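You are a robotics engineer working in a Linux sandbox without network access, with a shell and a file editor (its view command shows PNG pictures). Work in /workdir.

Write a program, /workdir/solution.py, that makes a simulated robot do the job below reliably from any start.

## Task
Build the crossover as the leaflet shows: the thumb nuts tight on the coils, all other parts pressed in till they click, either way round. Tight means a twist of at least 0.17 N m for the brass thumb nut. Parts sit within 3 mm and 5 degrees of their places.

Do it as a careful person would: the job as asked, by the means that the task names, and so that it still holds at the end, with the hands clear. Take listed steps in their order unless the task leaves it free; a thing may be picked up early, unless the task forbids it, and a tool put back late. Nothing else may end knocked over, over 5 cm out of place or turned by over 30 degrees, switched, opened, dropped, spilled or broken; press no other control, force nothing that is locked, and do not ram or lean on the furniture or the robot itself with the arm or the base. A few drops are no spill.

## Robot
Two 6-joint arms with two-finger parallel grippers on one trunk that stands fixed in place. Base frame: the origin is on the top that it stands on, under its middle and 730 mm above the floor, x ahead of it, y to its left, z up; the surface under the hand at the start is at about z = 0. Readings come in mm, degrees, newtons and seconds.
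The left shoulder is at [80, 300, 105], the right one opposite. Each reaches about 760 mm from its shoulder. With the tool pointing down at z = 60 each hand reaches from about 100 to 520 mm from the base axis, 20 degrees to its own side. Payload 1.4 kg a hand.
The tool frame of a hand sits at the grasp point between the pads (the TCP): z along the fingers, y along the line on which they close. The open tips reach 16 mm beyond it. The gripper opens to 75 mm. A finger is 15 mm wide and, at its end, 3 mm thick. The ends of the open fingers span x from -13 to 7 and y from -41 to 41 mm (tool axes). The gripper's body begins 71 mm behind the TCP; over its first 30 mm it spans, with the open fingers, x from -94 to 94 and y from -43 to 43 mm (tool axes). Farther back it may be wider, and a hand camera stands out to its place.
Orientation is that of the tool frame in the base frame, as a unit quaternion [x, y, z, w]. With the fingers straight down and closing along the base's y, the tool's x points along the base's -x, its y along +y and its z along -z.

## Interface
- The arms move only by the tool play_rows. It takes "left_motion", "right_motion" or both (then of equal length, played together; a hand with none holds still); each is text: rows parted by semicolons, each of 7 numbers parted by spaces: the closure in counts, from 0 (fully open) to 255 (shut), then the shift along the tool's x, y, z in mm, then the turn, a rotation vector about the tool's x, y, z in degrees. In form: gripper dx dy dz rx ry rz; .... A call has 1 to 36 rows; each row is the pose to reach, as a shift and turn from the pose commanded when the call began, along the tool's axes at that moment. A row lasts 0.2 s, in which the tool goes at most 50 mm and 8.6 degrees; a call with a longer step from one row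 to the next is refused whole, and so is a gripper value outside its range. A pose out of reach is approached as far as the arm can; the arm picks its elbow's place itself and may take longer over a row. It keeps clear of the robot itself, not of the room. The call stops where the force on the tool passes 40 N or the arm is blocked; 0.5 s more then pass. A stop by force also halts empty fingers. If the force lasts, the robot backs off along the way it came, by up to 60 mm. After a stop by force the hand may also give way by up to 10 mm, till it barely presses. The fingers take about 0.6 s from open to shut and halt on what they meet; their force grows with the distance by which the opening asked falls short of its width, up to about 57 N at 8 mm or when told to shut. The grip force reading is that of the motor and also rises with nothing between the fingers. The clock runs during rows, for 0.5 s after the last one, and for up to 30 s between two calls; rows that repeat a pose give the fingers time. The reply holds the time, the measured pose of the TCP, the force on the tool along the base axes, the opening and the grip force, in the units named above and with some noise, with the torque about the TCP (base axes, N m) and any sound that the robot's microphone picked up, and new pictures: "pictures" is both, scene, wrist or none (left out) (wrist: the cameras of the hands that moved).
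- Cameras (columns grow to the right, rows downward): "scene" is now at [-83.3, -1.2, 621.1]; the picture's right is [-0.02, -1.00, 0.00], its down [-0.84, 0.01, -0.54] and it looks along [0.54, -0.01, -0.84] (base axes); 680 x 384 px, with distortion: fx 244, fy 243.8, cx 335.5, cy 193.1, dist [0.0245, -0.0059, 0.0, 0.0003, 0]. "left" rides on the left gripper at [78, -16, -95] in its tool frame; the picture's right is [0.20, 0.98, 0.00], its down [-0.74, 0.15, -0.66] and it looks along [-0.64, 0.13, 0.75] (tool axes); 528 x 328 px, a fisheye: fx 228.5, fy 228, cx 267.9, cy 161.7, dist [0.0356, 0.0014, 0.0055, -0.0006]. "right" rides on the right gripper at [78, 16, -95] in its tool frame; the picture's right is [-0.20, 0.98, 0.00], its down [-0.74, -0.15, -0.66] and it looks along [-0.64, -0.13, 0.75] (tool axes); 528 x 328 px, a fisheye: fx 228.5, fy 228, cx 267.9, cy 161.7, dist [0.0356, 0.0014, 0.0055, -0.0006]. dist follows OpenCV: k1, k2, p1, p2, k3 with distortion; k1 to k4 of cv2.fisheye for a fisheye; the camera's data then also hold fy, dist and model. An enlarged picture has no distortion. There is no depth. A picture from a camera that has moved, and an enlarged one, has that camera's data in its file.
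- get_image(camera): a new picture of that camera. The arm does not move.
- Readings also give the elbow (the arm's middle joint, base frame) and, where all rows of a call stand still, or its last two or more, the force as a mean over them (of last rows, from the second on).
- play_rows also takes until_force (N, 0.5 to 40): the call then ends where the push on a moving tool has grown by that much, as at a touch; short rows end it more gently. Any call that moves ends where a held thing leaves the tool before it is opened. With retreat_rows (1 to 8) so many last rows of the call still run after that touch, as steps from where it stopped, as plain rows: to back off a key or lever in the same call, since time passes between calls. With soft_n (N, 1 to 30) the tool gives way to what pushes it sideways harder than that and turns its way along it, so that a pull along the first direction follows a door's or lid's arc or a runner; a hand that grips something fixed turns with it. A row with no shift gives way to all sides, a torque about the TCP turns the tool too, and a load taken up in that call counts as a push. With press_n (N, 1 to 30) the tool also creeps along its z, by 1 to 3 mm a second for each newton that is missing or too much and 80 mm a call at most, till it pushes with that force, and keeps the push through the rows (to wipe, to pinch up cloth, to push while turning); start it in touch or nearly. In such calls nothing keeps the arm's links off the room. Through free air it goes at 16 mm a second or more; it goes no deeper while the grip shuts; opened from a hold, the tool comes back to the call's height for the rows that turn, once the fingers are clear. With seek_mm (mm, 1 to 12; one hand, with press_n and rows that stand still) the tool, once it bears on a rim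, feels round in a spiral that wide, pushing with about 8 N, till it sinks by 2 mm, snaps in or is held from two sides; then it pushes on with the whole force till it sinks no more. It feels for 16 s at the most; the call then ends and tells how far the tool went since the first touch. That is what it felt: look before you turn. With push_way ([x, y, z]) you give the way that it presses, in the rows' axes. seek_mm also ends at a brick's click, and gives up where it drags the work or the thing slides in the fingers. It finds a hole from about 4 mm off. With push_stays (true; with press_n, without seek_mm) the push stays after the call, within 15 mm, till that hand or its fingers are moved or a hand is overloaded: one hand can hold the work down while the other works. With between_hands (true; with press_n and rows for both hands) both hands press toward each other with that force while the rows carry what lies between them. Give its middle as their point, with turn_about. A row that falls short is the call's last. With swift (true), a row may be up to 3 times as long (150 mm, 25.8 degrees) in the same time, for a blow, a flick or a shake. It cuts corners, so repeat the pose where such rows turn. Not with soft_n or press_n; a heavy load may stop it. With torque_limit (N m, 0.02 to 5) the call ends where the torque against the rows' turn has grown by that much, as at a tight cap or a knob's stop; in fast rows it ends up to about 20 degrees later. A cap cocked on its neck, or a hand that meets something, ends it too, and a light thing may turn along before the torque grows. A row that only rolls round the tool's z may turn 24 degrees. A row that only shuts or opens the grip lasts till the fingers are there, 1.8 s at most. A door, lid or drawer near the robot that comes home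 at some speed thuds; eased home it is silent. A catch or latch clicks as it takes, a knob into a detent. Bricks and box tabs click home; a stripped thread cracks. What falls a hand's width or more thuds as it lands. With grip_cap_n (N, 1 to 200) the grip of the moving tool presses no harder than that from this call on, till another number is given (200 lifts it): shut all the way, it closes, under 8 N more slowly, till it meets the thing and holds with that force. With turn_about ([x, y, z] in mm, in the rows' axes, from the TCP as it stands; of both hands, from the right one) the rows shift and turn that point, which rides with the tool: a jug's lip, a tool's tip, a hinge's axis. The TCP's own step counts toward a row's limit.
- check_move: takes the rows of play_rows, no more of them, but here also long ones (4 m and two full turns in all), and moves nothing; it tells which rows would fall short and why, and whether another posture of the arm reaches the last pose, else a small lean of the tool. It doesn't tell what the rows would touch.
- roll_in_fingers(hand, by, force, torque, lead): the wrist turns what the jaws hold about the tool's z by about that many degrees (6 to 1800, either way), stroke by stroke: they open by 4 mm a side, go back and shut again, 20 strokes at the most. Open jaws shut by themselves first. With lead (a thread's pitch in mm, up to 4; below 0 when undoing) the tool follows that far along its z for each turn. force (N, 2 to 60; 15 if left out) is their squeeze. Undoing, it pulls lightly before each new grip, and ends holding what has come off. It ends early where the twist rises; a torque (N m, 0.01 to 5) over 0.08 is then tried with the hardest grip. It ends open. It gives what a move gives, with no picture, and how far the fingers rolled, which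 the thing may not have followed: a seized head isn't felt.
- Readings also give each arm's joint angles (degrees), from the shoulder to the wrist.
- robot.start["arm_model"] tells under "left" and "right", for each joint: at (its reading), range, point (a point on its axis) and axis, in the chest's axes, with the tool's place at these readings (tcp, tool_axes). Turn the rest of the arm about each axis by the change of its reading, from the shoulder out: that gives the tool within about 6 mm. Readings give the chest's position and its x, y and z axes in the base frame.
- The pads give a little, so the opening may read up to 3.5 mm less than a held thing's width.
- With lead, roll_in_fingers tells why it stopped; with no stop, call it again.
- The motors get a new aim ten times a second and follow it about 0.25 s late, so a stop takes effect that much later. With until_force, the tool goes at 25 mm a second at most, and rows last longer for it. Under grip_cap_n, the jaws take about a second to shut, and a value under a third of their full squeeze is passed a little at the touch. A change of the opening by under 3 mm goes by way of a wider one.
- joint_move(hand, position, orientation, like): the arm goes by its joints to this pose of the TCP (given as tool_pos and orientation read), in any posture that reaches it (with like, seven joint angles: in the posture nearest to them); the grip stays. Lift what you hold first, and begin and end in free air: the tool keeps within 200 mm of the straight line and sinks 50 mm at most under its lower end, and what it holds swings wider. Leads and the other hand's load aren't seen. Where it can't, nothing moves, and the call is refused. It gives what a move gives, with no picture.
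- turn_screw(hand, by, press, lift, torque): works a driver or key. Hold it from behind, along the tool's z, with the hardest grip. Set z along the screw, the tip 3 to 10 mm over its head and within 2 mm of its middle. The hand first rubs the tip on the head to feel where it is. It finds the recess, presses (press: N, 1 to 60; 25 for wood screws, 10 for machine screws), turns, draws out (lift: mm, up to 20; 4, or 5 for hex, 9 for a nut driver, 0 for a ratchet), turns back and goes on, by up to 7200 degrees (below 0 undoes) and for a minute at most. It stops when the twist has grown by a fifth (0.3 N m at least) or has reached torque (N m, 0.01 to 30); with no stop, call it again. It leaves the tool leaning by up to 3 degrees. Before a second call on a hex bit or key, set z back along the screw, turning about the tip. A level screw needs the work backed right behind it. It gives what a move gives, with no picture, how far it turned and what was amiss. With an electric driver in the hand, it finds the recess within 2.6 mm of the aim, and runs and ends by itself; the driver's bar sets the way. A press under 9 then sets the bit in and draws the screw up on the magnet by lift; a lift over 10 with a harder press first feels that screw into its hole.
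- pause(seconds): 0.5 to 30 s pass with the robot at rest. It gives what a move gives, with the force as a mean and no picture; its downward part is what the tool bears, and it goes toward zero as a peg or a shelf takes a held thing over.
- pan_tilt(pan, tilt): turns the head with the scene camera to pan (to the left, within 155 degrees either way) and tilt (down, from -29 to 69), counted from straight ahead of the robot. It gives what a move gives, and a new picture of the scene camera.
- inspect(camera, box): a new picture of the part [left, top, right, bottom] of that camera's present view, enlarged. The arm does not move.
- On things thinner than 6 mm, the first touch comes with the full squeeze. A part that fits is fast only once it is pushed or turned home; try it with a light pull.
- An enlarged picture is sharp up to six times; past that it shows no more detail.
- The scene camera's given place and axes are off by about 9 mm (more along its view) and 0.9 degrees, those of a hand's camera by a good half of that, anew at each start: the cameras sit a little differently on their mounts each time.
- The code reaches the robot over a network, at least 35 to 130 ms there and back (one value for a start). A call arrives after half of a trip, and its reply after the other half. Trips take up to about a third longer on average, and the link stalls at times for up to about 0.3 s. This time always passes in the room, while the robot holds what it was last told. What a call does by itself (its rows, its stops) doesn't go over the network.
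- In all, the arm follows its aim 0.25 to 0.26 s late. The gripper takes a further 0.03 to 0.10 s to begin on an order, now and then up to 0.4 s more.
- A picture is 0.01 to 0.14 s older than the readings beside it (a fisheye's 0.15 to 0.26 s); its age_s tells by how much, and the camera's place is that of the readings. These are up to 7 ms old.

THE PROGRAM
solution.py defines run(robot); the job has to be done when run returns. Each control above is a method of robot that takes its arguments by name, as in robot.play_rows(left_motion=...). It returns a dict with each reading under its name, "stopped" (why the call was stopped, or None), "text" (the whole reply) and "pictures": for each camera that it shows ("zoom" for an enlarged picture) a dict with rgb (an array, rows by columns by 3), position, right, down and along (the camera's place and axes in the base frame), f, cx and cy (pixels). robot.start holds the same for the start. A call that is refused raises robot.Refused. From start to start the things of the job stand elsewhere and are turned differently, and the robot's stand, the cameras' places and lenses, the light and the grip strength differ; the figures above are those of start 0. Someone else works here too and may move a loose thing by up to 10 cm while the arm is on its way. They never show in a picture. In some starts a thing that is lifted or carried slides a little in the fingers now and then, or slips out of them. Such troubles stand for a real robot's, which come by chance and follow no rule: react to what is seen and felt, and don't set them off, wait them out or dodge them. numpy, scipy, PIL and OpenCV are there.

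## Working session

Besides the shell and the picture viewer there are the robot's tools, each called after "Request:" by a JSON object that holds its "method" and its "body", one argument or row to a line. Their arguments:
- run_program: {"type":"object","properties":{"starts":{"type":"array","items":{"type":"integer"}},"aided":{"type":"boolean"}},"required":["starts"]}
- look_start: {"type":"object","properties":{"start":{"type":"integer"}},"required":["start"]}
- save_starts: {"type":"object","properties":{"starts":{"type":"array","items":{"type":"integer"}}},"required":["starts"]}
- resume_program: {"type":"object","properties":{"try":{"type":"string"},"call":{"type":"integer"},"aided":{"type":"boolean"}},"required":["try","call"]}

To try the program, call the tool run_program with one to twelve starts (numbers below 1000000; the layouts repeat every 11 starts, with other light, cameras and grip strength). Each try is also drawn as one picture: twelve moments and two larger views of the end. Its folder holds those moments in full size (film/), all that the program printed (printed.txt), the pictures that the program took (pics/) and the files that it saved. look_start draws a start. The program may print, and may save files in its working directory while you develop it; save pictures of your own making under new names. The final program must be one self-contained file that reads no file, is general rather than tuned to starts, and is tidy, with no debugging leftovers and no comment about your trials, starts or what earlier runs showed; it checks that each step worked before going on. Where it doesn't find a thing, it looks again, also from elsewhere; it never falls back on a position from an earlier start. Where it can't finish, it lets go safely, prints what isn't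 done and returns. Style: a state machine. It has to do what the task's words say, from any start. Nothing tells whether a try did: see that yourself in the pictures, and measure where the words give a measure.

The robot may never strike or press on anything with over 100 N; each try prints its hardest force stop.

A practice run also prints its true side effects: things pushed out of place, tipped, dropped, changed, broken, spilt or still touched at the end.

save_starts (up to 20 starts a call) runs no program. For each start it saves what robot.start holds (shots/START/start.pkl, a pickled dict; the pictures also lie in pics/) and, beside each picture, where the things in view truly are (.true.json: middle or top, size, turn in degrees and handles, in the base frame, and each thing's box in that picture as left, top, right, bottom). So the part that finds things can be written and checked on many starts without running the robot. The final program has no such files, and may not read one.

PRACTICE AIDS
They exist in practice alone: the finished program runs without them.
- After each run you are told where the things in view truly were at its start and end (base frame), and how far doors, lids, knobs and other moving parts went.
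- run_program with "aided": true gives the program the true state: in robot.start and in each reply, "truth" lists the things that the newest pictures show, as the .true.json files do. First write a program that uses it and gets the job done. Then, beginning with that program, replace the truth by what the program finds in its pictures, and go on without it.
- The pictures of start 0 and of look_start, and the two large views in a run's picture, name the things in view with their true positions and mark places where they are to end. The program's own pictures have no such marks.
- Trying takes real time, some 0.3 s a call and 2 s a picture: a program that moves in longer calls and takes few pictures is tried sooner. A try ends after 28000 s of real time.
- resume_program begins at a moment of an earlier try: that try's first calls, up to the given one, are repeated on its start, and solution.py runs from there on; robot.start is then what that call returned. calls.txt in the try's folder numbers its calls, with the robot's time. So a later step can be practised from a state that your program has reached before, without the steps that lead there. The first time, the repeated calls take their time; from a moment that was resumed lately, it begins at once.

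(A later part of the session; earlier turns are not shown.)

```bash
cd /workdir; cat src/i_head.py; sed -n 1,330p src/j_job.py
```

```text
# ----------------------------------------------------------------------------
# The scene camera, which finds the board and gives the overview of the table.
# ----------------------------------------------------------------------------

class Head:
    GAZES = [(0, 48), (14, 52), (-14, 52)]

    def __init__(self, robot):
        self.robot = robot
        self.base = None  # the robot's base in the board's frame

    def overview(self, gaze):
        """A sharp picture of the whole table, with the camera placed by the board and the mat."""
        pan, tilt = self.GAZES[gaze % len(self.GAZES)]
        picture = self.robot.pan_tilt(pan=pan, tilt=tilt)["pictures"]["scene"]
        base = self._green_patch(View(picture, camera_pose(picture))) if self.base is None else self.base
        self.wide = View(picture, base @ camera_pose(picture))
        corners = self.wide.project(lattice((-245, -435, TABLE_TOP), (255, 395, 22), 1000))
        low, high = corners.min(0), corners.max(0)
        size = ((high - low)[1] / 2 + 4) * self.wide.size / self.wide.size[1]
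        tiles = [self._enlarged((low + high) / 2 + (size - 4) * (column, row), size)
                 for row in (-0.5, 0.5) for column in (-1, 0, 1)]
        view = View(mosaic(tiles), self.wide.pose)
        table = [Body(TABLE, np.eye(4))]
        guess = search_pose(view, [spin(z=angle) for angle in (-3, 0, 3)], BOARD, [Body(MAT, np.eye(4))], 66, 3, 14)
        fit = fit_pose(view, Body(BOARD + MAT, guess), table, information(20, 1.5), (3, 3, 2, 1), 9)
        log('  overview', round(fit.support, 2), step_of(fit.pose))  #DEV
        if fit.support < 0.55:
            raise Trouble("the board does not show in the scene picture")
        view.pose = inverse(fit.pose) @ view.pose
        if self.base is None:
            ray = View(picture, camera_pose(picture)).rays(self.wide.project(fit.pose[:3, 3]))
            middle = picture["position"] + ray * (-TABLE_TOP - picture["position"][2]) / ray[2]
            self.base = inverse(shift(*middle) @ spin(z=turn_vector(inverse(base) @ fit.pose)[2]))
        self.wide.pose = view.pose
        return view

    def _enlarged(self, middle, size):
        middle = np.clip(middle, size / 2, self.wide.size - size / 2)
        box = [int(edge) for edge in (*(middle - size / 2), *(middle + size / 2))]
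        return self.robot.inspect(camera="scene", box=box)["pictures"]["zoom"]

    @staticmethod
    def _green_patch(view):
        """The base's pose as judged from the largest patch of the board's green."""
        colours = view.colours.reshape(-1, 3)
        green = colour_costs(colours).argmin(1)
        green = np.isin(green, [MATERIALS.index(name) for name in ("board", "trace", "green")]).reshape(view.size[::-1])
        rays = view.rays(pixel_grid((0, 0), view.size, 1))
        patches, count = ndimage.label(ndimage.binary_closing(green & (rays[..., 2] < -0.4)))
        if not count:
            raise Trouble("the board does not show in the scene picture")
        rays = rays[patches == np.bincount(patches[patches > 0]).argmax()]
        points = view.eye + rays * (-TABLE_TOP - view.eye[2]) / rays[:, 2:]
        middle, sides, angle = cv2.minAreaRect(points[:, :2].astype(np.float32))
        return inverse(shift(*middle, -TABLE_TOP) @ spin(z=wrap(angle + 90 * (sides[0] > sides[1]), 180)))

    def leaflet(self):
        """The leaflet, which stands behind the mat."""
        picture = self._enlarged(self.wide.project((283, -25, 107)), self.wide.f * self.wide.size / self.wide.size[0])
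        view, ground = View(picture, self.wide.pose), [Body(GROUND, np.eye(4))]
        guesses = [shift(205, y, TABLE_TOP) @ spin(z=angle) for y in (-45, 45) for angle in (-4, 0, 4)]
        guess = search_pose(view, guesses, LEAFLET, ground, 50, 2)
        guess = view.slide(guess, 0, TABLE_TOP)
        fit = fit_pose(view, Body(LEAFLET, guess), ground, information((30, 30, 0.1), (0.05, 0.05, 5)), (3, 3, 2, 1))
        log('  leaflet', round(fit.support, 2), step_of(fit.pose))  #DEV
        return Body(LEAFLET, fit.pose)


# ----------------------------------------------------------------------------
# The job. Each state does one step, checks it and returns the next state.
# ----------------------------------------------------------------------------

def raised(tool, height):
    """The tool drawn back upwards within the plane of its fingers."""
    return shift(*(height * unit(Z - tool[2, 1] * tool[:3, 1]))) @ tool


class Job:
    MOST_FAILURES = 8
    NUT_PITCH, NUT_TURNS, NUT_TORQUE, NUT_OPENING = 1.0, 6.0, 0.33, 42.0

    def __init__(self, robot):
        self.robot = robot
        self.head = Head(robot)
        self.arms = [Arm(robot, hand) for hand in HANDS]
        self.fixed = [Body(BOARD, np.eye(4)), Body(GROUND, np.eye(4))]
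        self.room = self.planner = None
        self.loose, self.fitted, self.slack = [], {}, None  # slack: the place of a nut that is yet to be tightened
        self.part = self.place = self.move = None
        self.held, self.engaged = None, False  # the held part's pose in the tool; whether it is in its socket
        self.counts, self.failed_grasps = Counter(), []

    def run(self):
        state = self.survey
        while state:
            log(f'[{state.__name__}]', clock(self))  #DEV
            try:
                state = state()
            except (Trouble, self.robot.Refused) as trouble:
                print(f"{state.__name__}: {trouble}")
                log('TROUBLE', trouble)  #DEV
                if state == self.stop:
                    break
                state = self.stop if self.count("failures") > self.MOST_FAILURES else self.recover
        for place in self.todo:
            print(f"Not done: the {place.kind.name} at {place.at} is not fitted.")
        if self.slack:
            print(f"Not done: the thumb nut at {self.slack.at} is not tight.")

    def count(self, name):
        self.counts[name] += 1
        return self.counts[name]

    @property
    def todo(self):
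        return [place for place in PLACES if place not in self.fitted]

    @property
    def arm(self):
        return self.move.arm

    def others(self):
        """All parts but the one at hand."""
        return [part for part in (*self.loose, *self.fitted.values()) if part is not self.part]

    def give_way(self, arm):
        for other in self.arms:
            if other is not arm:
                other.park(self.room)

    def travel(self, arm, tool, opening):
        self.give_way(arm)
        load = np.zeros((0, 3)) if self.held is None else apply(self.held, self.part.kind.points)
        arm.calibration.residual = np.eye(4)
        arm.travel(arm.calibration.joints(tool), self.room, np.vstack([arm.points(opening), load]))

    # -- Seeing with a hand's camera -------------------------------------------

    def surroundings(self, arm, view):
        """What a hand's camera may see besides the board: the ground, the parts and the hand."""
        tool = view.pose @ inverse(arm.calibration.mount)
        carried = [] if self.held is None else [Body(self.part.solids, tool @ self.held)]
        return [*self.fixed[1:], *self.others(), Body(finger_solids(arm.opening) + PALM, tool), *carried]

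    def register(self, arm, view, guess, prior, stages):
        """Correct the pose of a hand's camera by the board's edges."""
        view.pose = inverse(guess) @ view.pose
        for steps in stages:
            fit = fit_pose(view, self.fixed[0], self.surroundings(arm, view), prior, steps, 6)
            view.pose = inverse(fit.pose) @ view.pose
        log('  register', round(fit.support, 2), round(fit.evidence), difference(view.pose, arm.camera, arm.tool[:3, 3]))  #DEV
        keep('board', view, self.fixed[0], self.surroundings(arm, view), fit.support)  #DEV
        return fit.support > 0.47

    def sight_board(self, arm, point):
        """Take a picture of the board round a point and take out what is left of the arm's error there."""
        for radius, reach in ((62, 4.5), (110, 14)):
            view = arm.look(point, radius)
            guess = search_pose(view, [np.eye(4)], BOARD, self.surroundings(arm, view), reach * view.scale(point), 2.5)
            if self.register(arm, view, guess, information(2.5, 0.35, about=point), ((2.5, 1.5), (1.0,))):
                arm.calibration.residual = view.pose @ inverse(arm.camera) @ arm.calibration.residual
                return view
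        raise Trouble("the board does not show in the hand's picture")

    def sight_part(self, arm, kind, point, radius):
        """The loose part of this kind that a hand's camera shows near a point, if any."""
        view = arm.look(point, radius)
        scenery = [self.fixed[0], *self.surroundings(arm, view)]
        finder = Finder(view, scenery, point, 1.5)
        spots = finder.spots(kind)
        found = finder.find(kind, 1, spots[norm((spots - point)[:, :2]) < radius][:3])
        keep('look', view, found[0] if found else None, scenery, bool(found))  #DEV
        for part in found:
            grounded = finder.settle(kind, part.pose, self.fixed)
            log('  size cue', kind.name, (part.pose - grounded)[:3, 3])  #DEV
            part.pose = blend(grounded, part.pose, 0.6 if kind.round else 0.3)
            return part

    def sight_near(self, arm, view, expected, axes, sway):
        """Fit the part at hand where it is expected or, if that fits better, slid and turned in the given axes."""
        kind, centre = self.part.kind, expected[:3, 3]
        fingers = Body(finger_solids(arm.opening), view.pose @ inverse(arm.calibration.mount))
        others = near(view, [*self.fixed, *self.others(), fingers], centre, 2.5 * kind.bound)
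        scale = view.scale(centre)
        steps = np.maximum(scale * np.array([0.7, 0.45, 0.25, 0.15]), 0.8)
        guesses = [nudge(expected, np.r_[0, 0, 0, pitch * axes[:, 1]], centre) for pitch in (-24, -12, 0, 12, 24)]
        guess = search_pose(view, guesses, kind.solids, others, 11 * scale, 0.6 * scale, 1.5 * scale)
        firm, slid = (fit_pose(view, Body(kind.solids, start), others, information(1.0, spread, axes), steps, 0.7 * scale)
                      for start, spread in ((expected, 0.05), (guess, sway)))
        fit = slid if slid.support > firm.support + 0.08 else firm
        log('  near', round(firm.support, 2), round(slid.support, 2), 'firm', step_of(inverse(expected) @ firm.pose)[:3] @ expected[:3, :3].T @ axes, 'slid', *(difference(slid.pose, expected, centre).reshape(2, 3) @ axes), 'SLID' * (fit is slid))  #DEV
        keep('held', view, Body(kind.solids, fit.pose), others, fit.support)  #DEV
        if fit.support < 0.45:
            raise Trouble(f"the {kind.name} does not show where it should")
        return fit.pose

    def sight_held(self, view, level=None):
        """See how the held part lies in the fingers.

        One picture tells little of its distance. That follows from the height at which it is known to
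        stand or, in free air, from the fact that a part which slides goes straight down.
        """
        tool = view.pose @ inverse(self.arm.calibration.mount)
        expected = tool @ self.held
        seen = self.sight_near(self.arm, view, expected, tool[:3, :3], (0.5, 6, 0.5))
        seen = self.plumb(view, seen, expected) if level is None else view.slide(seen, 0, level)
        log('  held', *(difference(seen, expected, expected[:3, 3]).reshape(2, 3)))  #DEV
        self.held = inverse(tool) @ seen

    @staticmethod
    def plumb(view, seen, model):
        """A pose moved along the line of sight till it is as nearly above or below a model as can be."""
        ray, gap = seen[:3, 3] - view.eye, (model - seen)[:2, 3]
        return shift(*(ray * (gap @ ray[:2]) / (ray[:2] @ ray[:2]))) @ seen

    def check_grip(self, arm, width):
        if not -4 < arm.opening - width < 2:
            raise Trouble(f"the fingers are {arm.opening:.0f} mm apart on a part {width:.0f} mm wide")

    # -- Finding things --------------------------------------------------------

    def survey(self):
        """Find the loose parts with the scene camera."""
        self.part = None
        self.give_way(None)
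        view = self.head.overview(self.count("surveys") - 1)
        if self.room is None:
            self.fixed.append(self.head.leaflet())
            self.room = Room(self.fixed)
            self.planner = Planner(self.arms, self.room)
        finder = Finder(view, [*self.fixed, *self.fitted.values()], np.zeros(3), 0.1)
        self.loose = finder.find_all([place.kind for place in self.todo])
        log('  found', len(self.loose), 'of', len(self.todo), [(p.kind.name, p.position.round().tolist()) for p in self.loose])  #DEV
        keep('scene', view, None, [], True)  #DEV
        self.room.furnish(self.others())
        return self.calibrate

    def viewpoints(self, arm, targets, distance):
        """Poses in free air from which a hand's camera is aimed at one of these points."""
        aim = inverse(shift(z=distance)) @ inverse(arm.calibration.mount)
        tools = np.array([shift(*target) @ spin(z=heading) @ spin(y=180 + pitch) @ spin(x=lean)
                          @ pose(arm.calibration.mount[:3, :3]) @ aim
                          for target in targets for heading in range(0, 360, 20)
                          for pitch in (-10, 12, 34) for lean in (-20, 0, 20)])
        costs = self.planner.rate(arm, tools, FULL_OPENING, 10, least=36)
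        return tools[np.isfinite(costs) & (arm.margin(tools) > 12)]

    def calibrate(self):
        """Calibrate each arm from a few widely different views of the board."""
        for arm in self.arms:
            calibration = arm.calibration
            if len(calibration.samples) >= 7:
                continue
            calibration.base = self.head.base
            side = np.sign((calibration.base @ np.r_[arm.kinematics.base, 1])[1])
            tools = self.viewpoints(arm, [(x, side * y, 0) for x in (-30, 20) for y in (-40, 30, 95)], 235)
            joints = calibration.joints(tools) * (2.5, 1.5, 1.5, 1.5, 1.5, 0.7)
            chosen = [norm(joints - joints.mean(0)).argmin()]
            for _ in range(11):
                chosen.append(norm(joints[:, None] - joints[chosen]).min(1).argmax())
            chosen[1:7] = sorted(chosen[1:7], key=lambda index: joints[index, 5])
            views, mounted = [], False
            for tool in tools[chosen]:
                if len(calibration.samples) < 7:
                    self.travel(arm, tool, FULL_OPENING)
                    views.append(arm.look(apply(arm.camera, (0, -12, 235)), 160))
                    mounted |= arm.find_mount(views)
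                    self.add_sample(arm, views[-1])
            log('  values', arm.hand, step_of(calibration.mount), '\n', calibration.values)  #DEV
            if len(calibration.samples) < 7 or not mounted:
                calibration.samples = []
                raise Trouble(f"the {arm.hand} hand's camera does not show the board and the fingers")
        return self.choose

    def add_sample(self, arm, view):
        view.pose = arm.camera
        guesses = [nudge(np.eye(4), np.r_[0, 0, 0, angle * view.pose[:3, 2]], view.eye) for angle in (-4, 0, 4)]
        guess = search_pose(view, guesses, BOARD, self.surroundings(arm, view), 45 if arm.calibration.samples else 84, 3)
        if self.register(arm, view, guess, information(20, 3), ((3, 3, 2), (1.3, 0.8))):
            arm.calibration.add(arm.joints, arm.play, view.pose)

    def search(self):
        """Look for a missing part from elsewhere: with the head turned, then with the hands' cameras."""
        searches, kind = self.count("searches"), self.todo[0].kind
        if searches > 4:
            print(f"There is no {kind.name} that a hand can take.")
            return self.stop
        if searches != 3:
            return self.survey
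        self.part = None
        for arm, side in zip(self.arms, (1, -1)):
            for x, y in ((-160, 60), (-130, 300), (20, 320), (170, 280), (140, 80), (0, 60)):
                target = np.array([x, side * y, MAT_TOP])
                tools = self.viewpoints(arm, [target], 270)
                if len(tools):
                    self.travel(arm, tools[self.planner.rate(arm, tools, FULL_OPENING, 10).argmin()], FULL_OPENING)
                    part = self.sight_part(arm, kind, target, 170)
                    if part:
                        self.loose.append(part)
                        return self.choose
        return self.survey

    # -- Picking up ------------------------------------------------------------

    def plan(self, part, stay):
        self.part = part
        self.room.furnish(self.others())
        places = [place for place in self.todo if place.kind is part.kind]
        move, place = self.planner.plan(part, places, self.others(), stay, self.failed_grasps)
        log('  plan', part.kind.name, step_of(part.pose).round(), move and f'{move.arm.hand} {move.width} {move.opening} {step_of(move.tool @ spin(y=180)).round()} cost {move.cost:.1f} {move.final} {step_of(move.target).round()}')  #DEV
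        return move, place

    def choose(self):
        """Of the parts that come next in the leaflet, take the one that is easiest."""
        if self.slack:
            return self.tighten
        if not self.todo:
            return self.verify
        plans = [(*self.plan(part, 0.4), part) for part in self.loose if part.kind is self.todo[0].kind]
        plans = [plan for plan in plans if plan[0]]
        if not plans:
            return self.search
        self.move, self.place, self.part = min(plans, key=lambda plan: plan[0].cost)
        self.counts["looks"] = self.counts["misses"] = self.counts["regrips"] = 0
        return self.look

    def look(self):
        """Go above the part, find it from close by and plan again."""
        arm, part = self.arm, self.part
        self.room.furnish([part, *self.others()])
        arm.closure = arm.closure_for(self.move.opening)
        above = raised(self.move.tool, Planner.LIFT)
        self.travel(arm, above, self.move.opening)
        seen = (self.sight_part(arm, part.kind, part.position, part.kind.bound + 26)
                or self.sight_part(arm, part.kind, part.position, 130))
        if not seen:
            raise Trouble(f"the {part.kind.name} is not where it was")
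        log('  seen', round(seen.support, 2), round(seen.colour, 2), seen.position - part.position, 'tilt', round(part.kind.tilt(seen.pose), 1))  #DEV
        moved = norm(seen.position - part.position)
        part.pose = part.kind.twin(seen.pose, part.pose)
        looks = self.count("looks")
        move, place = self.plan(part, 1.5 * looks)
        if move is None or looks > 5:
            raise Trouble(f"there is no grasp for the {part.kind.name}")
        self.move, self.place = move, place
        change = difference(raised(move.tool, Planner.LIFT), above, above[:3, 3])
        return self.grasp if move.arm is arm and moved < 15 and norm(change[3:]) < 32 else self.look

    def grasp(self):
        """Take the part, and see how it lies in the fingers before it leaves the ground."""
        arm, move, part = self.arm, self.move, self.part
        self.failed_grasps.append(move.tool)
        arm.closure = arm.closure_for(move.opening)
        if norm(turn_vector(inverse(arm.goal) @ move.tool)) > 6:
            arm.glide(raised(move.tool, Planner.LIFT))
        arm.settle(raised(move.tool, part.kind.bound + 4), 1.5)
        arm.settle(move.tool, 1.2, 60)
        arm.grip(0)
        self.check_grip(arm, move.width)
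        self.held = inverse(move.tool) @ part.pose
        self.held[[0, 2], 3] = apply(inverse(arm.tool), part.position)[[0, 2]]
        self.sight_held(arm.look(part.position, part.kind.bound + 9), part.position[2])
        arm.glide(raised(arm.goal, Planner.LIFT))
        self.check_grip(arm, move.width)
        return self.carry if move.final else self.set_down

    def set_down(self):
        """Leave the part on the mat for a new grasp."""
        arm, move, part = self.arm, self.move, self.part
        self.travel(arm, shift(z=Planner.LIFT - 10) @ move.target @ inverse(self.held), move.width)
        self.check_grip(arm, move.width)
        self.sight_held(arm.look(move.target[:3, 3] + (Planner.LIFT - 10) * Z, part.kind.bound + 12))
        self.put(move.target)
        self.failed_grasps.pop()
        if self.count("regrasps") > 5:
            raise Trouble(f"the {part.kind.name} does not come to lie as it should")
        return self.choose

    def put(self, target):
        """Lower the held part on to the mat and let go of it."""
        arm, tool = self.arm, target @ inverse(self.held)
        arm.settle(shift(z=6) @ tool, 2.0)
        arm.glide(shift(z=-0.5) @ tool, 25, free=False)
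        arm.grip(self.move.width + Planner.WIDE)
        self.held = None
        self.part.pose = self.part.kind.levelled(target, MAT_TOP)
        arm.glide(raised(tool, Planner.LIFT))

    # -- Fitting ---------------------------------------------------------------

    def height(self):
        """How far the held part is above its place."""
        return (self.arm.tool @ self.held)[2, 3] - self.place.pose[2, 3]

    def seat(self, height=0.0):
        """The tool's pose that has the held part so far above its place."""
```

```bash
cd /workdir; sed -n 331,600p src/j_job.py; cat devtail.py; cat cfg.py; cat lg.sh
```

```text
        return shift(z=height) @ self.move.target @ inverse(self.held)

    def offset(self):  #DEV
        foot = (0, 0, -np.sign(self.move.target[2, 2]) * self.part.kind.size[2] / 2)  #DEV
        return (apply(self.arm.tool @ self.held, foot) - apply(self.move.target, foot))[:2]  #DEV

    def sight_place(self, level=None):
        """See the board and the held part in one picture."""
        self.check_grip(self.arm, self.move.width)
        view = self.sight_board(self.arm, (self.arm.tool @ self.held)[:3, 3] - 6 * Z)
        self.sight_held(view, level)
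        return view

    def carry(self):
        """Bring the part above its place, turned the way that leaves the hand most room."""
        arm, move, place = self.arm, self.move, self.place
        targets = place.pose @ place.kind.symmetries
        tools = targets @ inverse(self.held)
        costs = self.planner.rate(arm, tools, move.width + Planner.NARROW, place.hover, True, least=-3.0)
        log('  carry', costs.min())  #DEV
        if not np.isfinite(costs.min()):
            raise Trouble(f"the {place.kind.name} can't be fitted the way it lies in the fingers")
        costs += np.nan_to_num(np.abs(arm.calibration.joints(tools) - arm.joints).max(-1)) / 150
        move.target = targets[costs.argmin()]
        self.travel(arm, self.seat(place.hover), move.width)
        return self.align

    def align(self):
        """Hold the part a little above its stud or socket and correct by a picture."""
        arm, gap = self.arm, self.place.depth + 7
        for _ in range(3):
            self.sight_place()
            log('  offset', self.offset(), 'height', round(self.height(), 1))  #DEV
            change = difference(self.seat(gap), arm.tool, arm.tool[:3, 3])
            if norm(change[:3]) < 3 and norm(change[3:]) < 2:
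                break
            arm.settle(self.seat(gap), 2.0, 40)
        return self.insert

    def insert(self):
        """Lower the part; if it stays on the rim, see where it is and try again."""
        arm, place = self.arm, self.place
        arm.clicked = False
        arm.glide(self.seat(place.depth - 6), 20, push=2.0)
        log('  entered', round(self.height() - place.depth, 1), 'offset', self.offset(), arm.clicked)  #DEV
        if not arm.clicked:
            view = self.sight_place()
            held = arm.tool @ self.held
            depth = place.depth + place.pose[2, 3] - self.plumb(view, held, place.pose)[2, 3]
            log('  depth', round(depth, 1), round(place.depth - self.height(), 1), 'offset', self.offset())  #DEV
            if depth < 2.5:
                if self.count("misses") > 11:
                    raise Trouble(f"the {place.kind.name} does not go in")
                self.held = inverse(arm.tool) @ view.slide(held, 0, place.pose[2, 3] + place.depth)
                log('  blocked, offset', self.offset())  #DEV
                arm.glide(shift(z=5) @ arm.tool, 40, free=False)
                arm.glide(self.seat(place.depth + 7), 40)
                return self.insert
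        self.engaged = True
        return self.press if place.fixing == "click" else self.lower

    def rest(self):
        """How far above its place the part is when the hand lets go."""
        return self.NUT_TURNS * self.NUT_PITCH * (self.place.fixing == "thread")

    def lower(self):
        """Slide a coil down its stud, or a nut down to its thread, easing off where it catches."""
        for _ in range(10):
            before = self.height()
            if before < self.rest() + 1.5:
                break
            self.arm.glide(self.seat(max(self.rest(), before - 10)), 40, push=1.5)
            log('  lowered', round(self.height() - self.rest(), 1), 'offset', self.offset())  #DEV
            if self.height() < self.rest() + 3:
                break
            if before - self.height() < 3:
                self.arm.glide(self.seat(self.height() + 4), 40, free=False)
        return self.release

    def press(self):
        """Press the part home till it clicks."""
        arm = self.arm
        for force in (12, 19, 25, 30):
            if not arm.clicked:
                arm.glide(self.seat(), 25, push=force)
                log('  pressed', force, round(self.height(), 1), 'offset', self.offset(), arm.clicked)  #DEV
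        arm.glide(self.seat(), 40, push=1.0)
        log('  eased', round(self.height(), 1), 'offset', self.offset())  #DEV
        return self.release

    def release(self):
        """Let go, and see whether the part is home; if it is not, take it again, higher up, and go on."""
        arm, place, kind = self.arm, self.place, self.part.kind
        seated(self)  #DEV
        arm.grip(self.move.width + Planner.NARROW)
        self.held, self.engaged = None, False
        view = self.sight_board(arm, place.pose[:3, 3])
        expected = shift(z=self.rest()) @ self.move.target
        seen = self.plumb(view, self.sight_near(arm, view, expected, arm.tool[:3, :3], 4), expected)
        miss = difference(kind.twin(seen, expected), expected, expected[:3, 3])
        log('  home', miss, arm.clicked)  #DEV
        if not (arm.clicked if place.fixing == "click" else norm(miss[:3]) < 2.5 and norm(miss[3:]) < 8):
            return self.regrip(seen)
        self.loose.remove(self.part)
        self.fitted[place], self.part = Part(kind, place.pose), None
        self.room.furnish(self.others())
        if place.fixing == "thread":
            self.slack = place
        arm.glide(shift(z=kind.size[2] / 2 + 14) @ arm.tool, 80)
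        return self.tighten if self.slack else self.done

    def regrip(self, seen):
        arm = self.arm
        if self.count("regrips") > 3:
            raise Trouble(f"the {self.part.kind.name} does not go home")
        tips = apply(arm.tool, (0, 0, TIP))[2] - seen[2, 3]
        arm.glide(shift(z=np.clip(self.part.kind.size[2] / 2 - 5 - tips, 0, 4)) @ arm.tool, 40)
        arm.grip(0)
        self.check_grip(arm, self.move.width)
        self.held = inverse(arm.tool) @ seen
        self.sight_place()
        arm.glide(self.seat(self.height() + 2), 40, free=False)
        return self.insert

    def tighten(self):
        """Run the nut down stroke by stroke, the last turns slowly, till the twist shows it tight."""
        place = self.place = self.slack
        self.part = self.fitted[place]
        self.room.furnish(self.others())
        arm, tools = self.planner.stroke(place, self.NUT_OPENING)
        if arm is None:
            raise Trouble("no hand can turn the thumb nut")
        self.room.furnish([self.part, *self.others()])
        arm.closure = arm.closure_for(self.NUT_OPENING)
        self.travel(arm, shift(z=place.hover) @ tools[0], self.NUT_OPENING)
        left = self.turns_left(arm)
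        sweep = (len(tools) - 1) * Planner.PITCH_STEP / 360

        def stroke(turns):
            return arm.calibration.joints(shift(z=self.NUT_PITCH * max(turns, 0)) @ tools)

        arm.settle(shift(z=self.NUT_PITCH * left) @ tools[0], 1.0, 60)
        while left > -3:
            arm.grip(0)
            self.check_grip(arm, place.kind.size[0])
            free, start = left - sweep > 1.0, arm.tool
            twist = arm.twist(stroke(left - 1.5), None if free else self.NUT_TORQUE)
            left -= (10 - turn_vector(arm.tool @ inverse(start))[2]) % 360 / 360 - 10 / 360
            log('  stroke', free, round(left, 2), 'twist', round(twist, 2), arm.stopped, 'at', (arm.tool @ inverse(tools[0]) @ place.pose)[:3, 3] - place.pose[:3, 3], arm.opening)  #DEV
            if twist > self.NUT_TORQUE - 0.05:
                break
            arm.grip(self.NUT_OPENING)
            arm.twist(stroke(left)[::-1], None)
        else:
            raise Trouble("the thumb nut does not get tight")
        arm.unwind()
        arm.grip(self.NUT_OPENING)
        arm.glide(shift(z=place.hover) @ arm.tool, 80)
        if self.turns_left(arm) > 2:
            raise Trouble("the thumb nut is tight before it is down")
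        self.slack = self.part = None
        return self.done

    def turns_left(self, arm):
        """How many turns the nut is above its coil, as a picture shows."""
        home = self.place.pose
        view = self.sight_board(arm, home[:3, 3])
        seen = self.sight_near(arm, view, shift(z=3) @ home, arm.tool[:3, :3], 2)
        log('  nut above', round((self.plumb(view, seen, home) - home)[2, 3], 1))  #DEV
        return (self.plumb(view, seen, home) - home)[2, 3] / self.NUT_PITCH

    def done(self):
        print(f"Fitted: the {self.place.kind.name} at {self.place.at}.")
        self.counts = Counter(checks=self.counts["checks"])
        self.failed_grasps = []
        return self.choose

    # -- Troubles and the end --------------------------------------------------

    def free_hands(self):
        """Put a part that is still held back on the mat, open the fingers and lift the hands."""
        for arm in self.arms:
            if arm.parked:
                continue
            if self.held is not None and not self.engaged and arm.closure > 250 and arm.opening > 4:
                self.put_back()
                continue
            if arm.closure > 250:
                arm.unwind()
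                arm.grip(arm.opening + Planner.NARROW + 2)
            self.held, self.engaged = None, False
            self.rise(arm)

    def rise(self, arm):
        """Lift a hand straight up, clear of the tallest things."""
        height = 85 - apply(arm.tool, (0, 0, TIP))[2]
        for rise in np.arange(height, 3, -10):
            if arm.margin(raised(arm.tool, rise)) > 1:
                arm.glide(raised(arm.tool, rise), 80)
                break

    def put_back(self):
        arm, kind = self.arm, self.part.kind
        self.rise(arm)
        lying = pose((arm.tool @ self.held)[:3, :3])
        targets = np.array([shift(*spot, MAT_TOP + kind.below(rest) + 1) @ spin(z=angle) @ rest
                            for rest in (pose(kind.levelled(lying, 0)[:3, :3]), lying)
                            for spot in self.planner.spots(kind, self.others()) for angle in range(-90, 91, 30)])
        costs = self.planner.rate(arm, targets @ inverse(self.held), self.move.width + Planner.WIDE, Planner.LIFT, least=-2.0)
        costs += 3 * (np.arange(len(targets)) >= len(targets) / 2) + norm(targets[:, :2, 3] - arm.tool[:2, 3]) / 100
        if not np.isfinite(costs.min()):
            raise Trouble(f"there is no room to put the {kind.name} down")
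        target = targets[costs.argmin()]
        self.travel(arm, shift(z=Planner.LIFT - 10) @ target @ inverse(self.held), self.move.width)
        self.put(target)

    def recover(self):
        """After a trouble, free the hands and look at the table afresh."""
        if self.engaged and self.arm.opening > self.move.width - 4:
            return self.release
        self.free_hands()
        return self.survey

    def verify(self):
        """With the hands clear, see that every part is in its place."""
        self.part = None
        self.give_way(None)
        view, missing = self.head.overview(self.count("checks") - 1), []
        for place, part in self.fitted.items():
            self.part = part
            others = near(view, [*self.fixed, *self.others()], part.position, 2 * part.kind.bound)
            fit = fit_pose(view, part, others, information(1.0, 0.5), (1.3, 0.8), 2.5)
            miss = norm((self.plumb(view, fit.pose, part.pose) - part.pose)[:3, 3])
            log('  verify', part.kind.name, round(fit.support, 2), round(miss, 1))  #DEV
            if fit.support < 0.35 or miss > 3:
                missing.append(place)
        keep('scene', view, None, [], True)  #DEV
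        if missing and self.counts["checks"] < 3:
            return self.verify
        for place in missing:
            del self.fitted[place]
        return self.survey if missing else self.stop

    def stop(self):
        self.free_hands()
        self.give_way(None)


def run(robot):
    Job(robot).run()


# ---- development only ----
import os, pickle, time, traceback
np.set_printoptions(precision=2, suppress=True, linewidth=220)
_f=open('log.txt','w'); _T=[]; _S=dict(n=0,t=0.0,t0=time.time(),calls=0,truth={})
START=int(os.getcwd().split('start')[-1]) if 'start' in os.getcwd() else -1
def log(*a): print(*a,file=_f,flush=True)
def clock(job): return f"t={_S['t']:.0f} real={time.time()-_S['t0']:.0f} call={_S['calls']}"
def track(arm,reply):
    _T.append(dict(hand=arm.hand,t=reply['time_s'],cmd=arm.kinematics.solve(arm.command),q=arm.joints,aim=arm.aim,sag=arm.sag,lead=arm.lead,force=reply[arm.hand+'_ft_force'],moment=arm.moment,w=arm.opening,state=_S.get('state'),call=_S['calls'],tool=arm.tool,goal=arm.goal))
    odd={k:v for k,v in reply.items() if (k in('stopped','heard') and v) or 'reach' in k or 'short' in k}
    if odd: log('    !',odd)
    if VERBOSE: log('     mv',arm.hand,'err',(arm.tool-arm.goal)[:3,3],'dq',arm.joints-arm.aim,'F',reply[arm.hand+'_ft_force'],'w',arm.opening)
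def keep(tag,view,body,others,ok):
    _S['n']+=1; im=np.ascontiguousarray(view.rgb[:,:,::-1]).copy()
    pickle.dump(dict(tag=tag,call=_S['calls'],f=view.f,middle=view.middle,pose=view.pose,body=body and body.pose,ok=ok,others=[(getattr(getattr(o,'kind',None),'name',len(o.solids)),o.pose) for o in others],**_S['info']()),open(f"k{_S['n']:03d}.pkl",'wb'))
    cv2.imwrite(f"k{_S['n']:03d}_raw.png",im)
    _f.seek(_f.tell()-1); log('  #%d'%_S['n'])
def seated(job):
    if SEATED and job.held is not None:
        _S['seated']=True; h=job.held; r=job.arm.calibration.residual
        try: job.sight_place(job.place.pose[2,3]+job.rest())
        except Trouble as e: log(e)
        log('  SEATED',job.part.kind.name,'held error',(job.arm.tool@h-job.arm.tool@job.held)[:3,3],'off',(job.arm.tool@job.held-job.move.target)[:2,3]); job.held=h; job.arm.calibration.residual=r; _S['seated']=False
class Spy:
    def __init__(s,robot): s._r=robot; s.start=robot.start; s.Refused=robot.Refused
    def __getattr__(s,name):
        def call(**k):
            r=getattr(s._r,name)(**k); _S['calls']+=1; _S['t']=r.get('time_s',_S['t'])
            if r.get('truth'): _S['truth']=r['truth']
            return r
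        return call
def run(robot):
    job=Job(Spy(robot))
    _S['info']=lambda: dict(kind=job.part and job.part.kind.name,held=job.held,arms=[(a.hand,a.calibration.mount,a.opening,a.parked) for a in job.arms],target=job.move and job.move.target,rest=job.place and job.rest(),seated=_S.get('seated'),truth=_S['truth'],parts=[(p.kind.name,p.pose) for p in job.others()])
    try:
        setup(job); job.run()
    except Exception:
        log(traceback.format_exc()); raise
    finally:
        log('END',clock(job)); pickle.dump(_T,open('track.pkl','wb')); pickle.dump([(a.hand,a.calibration.samples,a.calibration.values,a.calibration.base,a.calibration.mount) for a in job.arms],open('calib.pkl','wb'))
VERBOSE=False; SEATED=False
def setup(job): pass
def only(job,names):
    """work on these places alone, but know all parts"""
    keepers=[p for i,p in enumerate(PLACES) if i in names]; fa=Finder.find_all
    Job.todo=property(lambda s:[p for p in keepers if p not in s.fitted])
    Finder.find_all=lambda s,kinds: fa(s,[p.kind for p in PLACES if p not in job.fitted])
VERBOSE=False; SEATED=True
def setup(job): only(job,{0:[2,5,10,9],3:[6,8,13,10],5:[10,11,7,8],9:[0,3,14,12]}[START%11])
#!/bin/bash
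# lg.sh run [extra grep -v patterns]
r=$1; shift
sed -n '/\[choose\]/,$p' /workdir/runs/$r/log.txt | grep -v -e travel -e register -e found -e overview -e "^\[" -e "  near" -e "  held" -e "stroke True" -e "  carry [0-9]" "$@" | sed -e 's/  */ /g' | cut -c1-170
```

```bash
cd /workdir; sed -n '/\[choose\]/,$p' runs/024_start9/log.txt | grep -v -e travel -e register -e found -e overview | sed -e 's/  */ /g' | cut -c1-190 | head -150
```

```text
[choose] t=82 real=160 call=42
 plan large coil [-123. 259. 4. 1. -1. 4.] left 58 73.0 [-125. 262. 20. -6. -14. -56.] cost 3.7 True [40. 85. 15. 0. 0. 0.]
[look] t=82 real=160 call=42
 size cue large coil [-0.43 0.41 0.81]
 seen 0.96 0.96 [-0.77 2.9 -0.54] tilt 0.3
 plan large coil [-123. 262. 4. -0. -0. 4.] left 58 73.0 [-126. 265. 19. -8. -14. -56.] cost 3.7 True [40. 85. 15. 0. 0. 0.]
[grasp] t=91 real=172 call=46
 near 0.83 0.86 firm [-0.78 0.04 -0.12] slid [-0.86 0.05 -0.04] [ 0.01 -0.53 0.03] #17
 held [ 0.69 -0.87 -0. ] [-0.14 -0.07 -0. ]
[carry] t=99 real=187 call=51
 carry 2.2561010097935115
[align] t=101 real=191 call=52
 near 0.82 0.82 firm [ 1.07 -0.26 -1.24] slid [ 1.09 -0.27 -1.26] [-0.03 0.09 -0.05] #19
 held [-0.03 -0.03 -0.26] [0.02 0.02 0. ]
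 offset [-2.11 -3.42] height 52.0
 near 0.82 0.82 firm [ 1.02 -0.23 -1.52] slid [ 1.03 -0.24 -1.53] [-0.05 0.05 -0.03] #21
 held [-0.01 -0.01 0.01] [ 0.01 0.01 -0. ]
 offset [2.04 1.6 ] height 46.9
[insert] t=105 real=203 call=57
 entered -0.7 offset [-0.05 1.29] False
 near 0.82 0.81 firm [ 1.05 -0.21 -1.51] slid [ 1.07 -0.22 -1.52] [0.01 0.04 0.04] #23
 held [ 0.01 0.01 -0.03] [0.01 0.01 0. ]
 depth 1.0 0.0 offset [0.45 1.74]
 blocked, offset [0.43 1.76]
[insert] t=112 real=218 call=61
 entered -1.4 offset [-1.33 0.54] False
 near 0.82 0.82 firm [ 1.03 -0.24 -1.57] slid [ 1.04 -0.25 -1.58] [-0.08 0.02 -0.01] #25
 held [-0.01 -0.01 0.03] [ 0. 0. -0.]
 depth 0.8 0.0 offset [-1.95 -0.41]
 blocked, offset [-1.95 -0.41]
[insert] t=117 real=232 call=65
 entered -9.6 offset [-0.08 -0.19] False
 near 0.81 0.81 firm [ 1.04 -0.22 -1.53] slid [ 1.04 -0.23 -1.51] [-0.01 0. -0.01] #27
 held [ 0.01 0. -0.01] [-0. 0.01 -0. ]
 depth 10.1 10.0 offset [0.07 0.2 ]
[lower] t=118 real=239 call=67
 lowered 29.9 offset [ 0.07 -0.36]
 lowered 30.0 offset [-0.12 -0.29]
 lowered 29.7 offset [-0.1 -0.3]
 lowered 20.8 offset [ 0.19 -0.19]
 lowered 7.9 offset [ 0.29 -0.26]
 lowered -0.7 offset [0.28 0.09]
[release] t=129 real=262 call=75
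 near 0.72 0.69 firm [ 0.81 -0.09 -1.24] slid [ 0.93 -0.11 -1.37] [-0.12 -0.2 0.02] #29
 held [-0.48 0.73 0.79] [-0.07 -0.03 -0. ]
 SEATED large coil held error [ 0.48 -0.73 -0.79] off [-0.37 0.85]
 near 0.69 0.71 firm [ 2.33 -0.21 -1.38] slid [ 2.1 -0.07 -1.19] [ 0.65 -0.64 4.22] #31
 home [ 0.16 0.13 -1.52 -0.06 -0.08 -0. ] False
[done] t=134 real=274 call=79
[choose] t=134 real=274 call=79
 plan thumb nut [-23. 304. -3. 1. -1. 5.] left 25 40.0 [-23. 303. 13. 1. -0. -55.] cost 0.4 True [40. 85. 40. 0. 0. 0.]
 plan thumb nut [ 33. 278. -2. 0. -1. 2.] left 25 40.0 [ 33. 278. 13. 1. -1. -58.] cost 0.3 True [40. 85. 40. 0. 0. 0.]
 plan thumb nut [-203. 83. -14. 0. -1. -14.] left 25 40.0 [-204. 83. 2. 0. -1. 1.] cost 0.4 True [40. 85. 40. 0. 0. 0.]
[look] t=134 real=274 call=79
 size cue thumb nut [-0.16 0.15 0.45]
 seen 0.72 1.0 [0.39 0.59 0.6 ] tilt 0.8
 plan thumb nut [ 34. 278. -2. 0. 1. 2.] left 25 40.0 [ 34. 278. 14. -0. 1. -58.] cost 0.4 True [40. 85. 40. 0. 0. 0.]
[grasp] t=137 real=279 call=81
 near 0.65 0.71 firm [-0.06 0.34 0.65] slid [0.23 0.22 0.33] [-0.05 0.86 0.11] #33
 held [0.01 0.45 0. ] [ 0.01 0.02 -0. ]
[carry] t=145 real=293 call=88
 carry 1.5530031510251409e-06
[align] t=147 real=297 call=89
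 near 0.57 0.6 firm [-0.9 0.1 1.2] slid [-0.78 0.1 1.14] [ 0.53 2.2 -0.08] #35
 held [-0.09 0.03 0.13] [ 0.06 -0.01 -0. ]
 offset [-0.98 -1.47] height 26.0
 near 0.54 0.56 firm [-1.54 0.43 2.04] slid [-0.82 0.26 1.35] [ 0.36 2.33 -0.03] #37
 held [ 0.08 -0.03 0.29] [ 0.07 -0.02 0. ]
 offset [-0.73 -0.1 ] height 17.7
[insert] t=149 real=306 call=92
 entered -5.5 offset [-0.26 -0.27] False
 near 0.52 0.57 firm [-1.28 0.3 2.16] slid [-0.55 0.22 1.45] [ 1.08 2.8 -0.12] #39
 held [ 0.02 -0.01 -0.22] [ 0.09 -0.04 -0. ]
 depth 4.8 5.2 offset [-0.14 -0.31]
[lower] t=152 real=314 call=94
[release] t=152 real=314 call=94
 near 0.5 0.57 firm [-1.41 0.39 2.08] slid [-0.52 0.2 1.17] [ 1.32 2.95 -0.05] #41
 held [0.11 0.11 0.26] [ 0.08 -0.03 -0. ]
 SEATED thumb nut held error [-0.11 -0.11 -0.26] off [-0.01 -0.2 ]
 near 0.62 0.67 firm [-1.32 0.02 1.71] slid [-0.65 -0.07 1.1 ] [0.28 2.55 0.89] #43
 home [-0.25 0.08 0.19 0.08 -0.04 -0. ] False
[tighten] t=158 real=330 call=98
 near 0.63 0.61 firm [-0.23 0.25 -3.46] slid [-0.25 0.28 -3.44] [-0.45 -1.11 -0.29] #45
 nut above 6.2
 stroke True 5.53 twist 0.04 None at [1.07 2.34 4.18] 23.3
 stroke True 4.89 twist 0.04 None at [1.77 2.43 4.08] 23.7
 stroke True 4.25 twist 0.05 None at [1.9 2.41 3.67] 23.8
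 stroke True 3.6 twist 0.06 None at [1.96 3.27 2.81] 23.2
 stroke True 2.96 twist 0.02 None at [1.95 2.4 1.76] 23.7
 stroke True 2.31 twist 0.01 None at [2.73 2.35 1.38] 23.8
 stroke True 1.67 twist 0.01 None at [2.91 2.5 1.08] 23.6
 stroke True 1.03 twist 0.06 None at [ 2.2 2.2 -0.29] 23.1
 stroke False 0.38 twist 0.08 None at [ 1.79 2.04 -0.61] 23.6
 ! {'stopped': 'stopped in row 15 (left hand): the torque grew by the amount asked; the commanded pose is now the measured one'}
 stroke False 0.11 twist -0.14 stopped in row 15 (left hand): the torque grew by the amount asked; the commanded pose is now the measured one at [ 0.63 1.71 -1.89] 23.9
TROUBLE row 1 steps farther than a row can; nothing moved
[recover] t=270 real=558 call=142
[survey] t=271 real=559 call=143
[calibrate] t=276 real=582 call=152
[choose] t=276 real=582 call=152
[tighten] t=276 real=582 call=152
 near 0.58 0.59 firm [-0.24 0.34 4.15] slid [-0.07 0.34 3.84] [-0.05 1.03 2.29] #48
 nut above 0.0
 ! {'stopped': 'stopped in row 16 (left hand): the held thing left the tool; the commanded pose is now the measured one'}
 stroke False -0.25 twist -0.03 stopped in row 16 (left hand): the held thing left the tool; the commanded pose is now the measured one at [21.63 -3.19 1.99] 0.0
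TROUBLE row 1 steps farther than a row can; nothing moved
[recover] t=300 real=610 call=160
[survey] t=302 real=611 call=161
[calibrate] t=306 real=639 call=170
[choose] t=306 real=639 call=170
[tighten] t=306 real=639 call=170
 near 0.58 0.6 firm [0.14 0.51 4.2 ] slid [-0.41 0.68 4.87] [-0.8 -1.77 0.26] #51
 nut above -0.6
 ! {'stopped': 'stopped in row 4 (left hand): the torque grew by the amount asked; the commanded pose is now the measured one'}
 stroke False -0.61 twist -0.08 stopped in row 4 (left hand): the torque grew by the amount asked; the commanded pose is now the measured one at [-0.17 0.7 1.04] 23.2
TROUBLE row 1 steps farther than a row can; nothing moved
[recover] t=330 real=660 call=176
[survey] t=332 real=661 call=177
[calibrate] t=337 real=690 call=186
[choose] t=337 real=690 call=186
[tighten] t=337 real=690 call=186
 near 0.58 0.6 firm [0.07 0.26 3.88] slid [-0.32 0.43 4.36] [-1.19 -1.27 -0.45] #54
 nut above -0.2
 stroke False -0.87 twist 0.48 None at [-2.25 -0.7 -0.02] 23.9
 near 0.59 0.56 firm [0.27 0.13 3.05] slid [-0.26 0.28 3.64] [-0.76 -2.49 1.3 ] #56
 nut above 0.2
[done] t=372 real=730 call=197
[choose] t=372 real=730 call=197
 plan red capacitor [-191. -40. -11. 69. -68. -69.] left 24 39.0 [-191. -40. 0. -2. 0. -179.] cost 16.6 False [-126. 20. 0. 30. 110. 110.]
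[look] t=372 real=735 call=197
 size cue red capacitor [0.92 0.22 1.76]
 seen 0.94 0.99 [-2.78 -1.21 1.51] tilt 88.9
 plan red capacitor [-194. -41. -9. 69. -68. -69.] left 24 39.0 [-192. -41. 2. -13. -0. -179.] cost 16.8 False [-126. 20. 0. 81. -47. -47.]
[grasp] t=380 real=749 call=199
 near 0.78 0.78 firm [-1.05 0.23 0.93] slid [-1.06 0.23 0.96] [ 0.06 -0.24 0.29] #58
 held [-0.45 -0.11 -0. ] [-0. 0. -0.02]
[set_down] t=392 real=760 call=205
 near 0.74 0.74 firm [-0.57 0.21 0.77] slid [-0.67 0.26 0.95] [ 0.2 -0.43 0.54] #59
 held [ 0.06 -0.07 0.05] [-0. 0. -0.03]
[choose] t=399 real=770 call=211
 plan red capacitor [-126. 20. 0. 81. -47. -47.] left 24 39.0 [-131. 17. 10. 8. -29. 29.] cost 11.6 False [-126. -210. 7. 6. 6. 90.]
[look] t=399 real=775 call=211
 size cue red capacitor [-3.34 -2.56 3.54]
 seen 0.94 0.96 [ 0.09 -0.1 2.27] tilt 90.2
 plan red capacitor [-126. 20. 2. 81. -47. -47.] left 24 39.0 [-132. 17. 14. 8. -29. 29.] cost 11.8 False [-126. -210. 7. 6. 6. 90.]
[grasp] t=409 real=789 call=213
 near 0.77 0.8 firm [ 1.17 -0.31 -0.91] slid [ 1.64 -0.3 -1.48] [-0.71 1.48 -0.46] #61
 held [-0.78 -0.73 -0. ] [ 0.01 -0.01 0.04]
[set_down] t=420 real=801 call=218
 near 0.83 0.84 firm [-0.54 0.34 1.77] slid [-0.86 0.47 2.04] [-0.14 -1.1 -0.35] #62
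```

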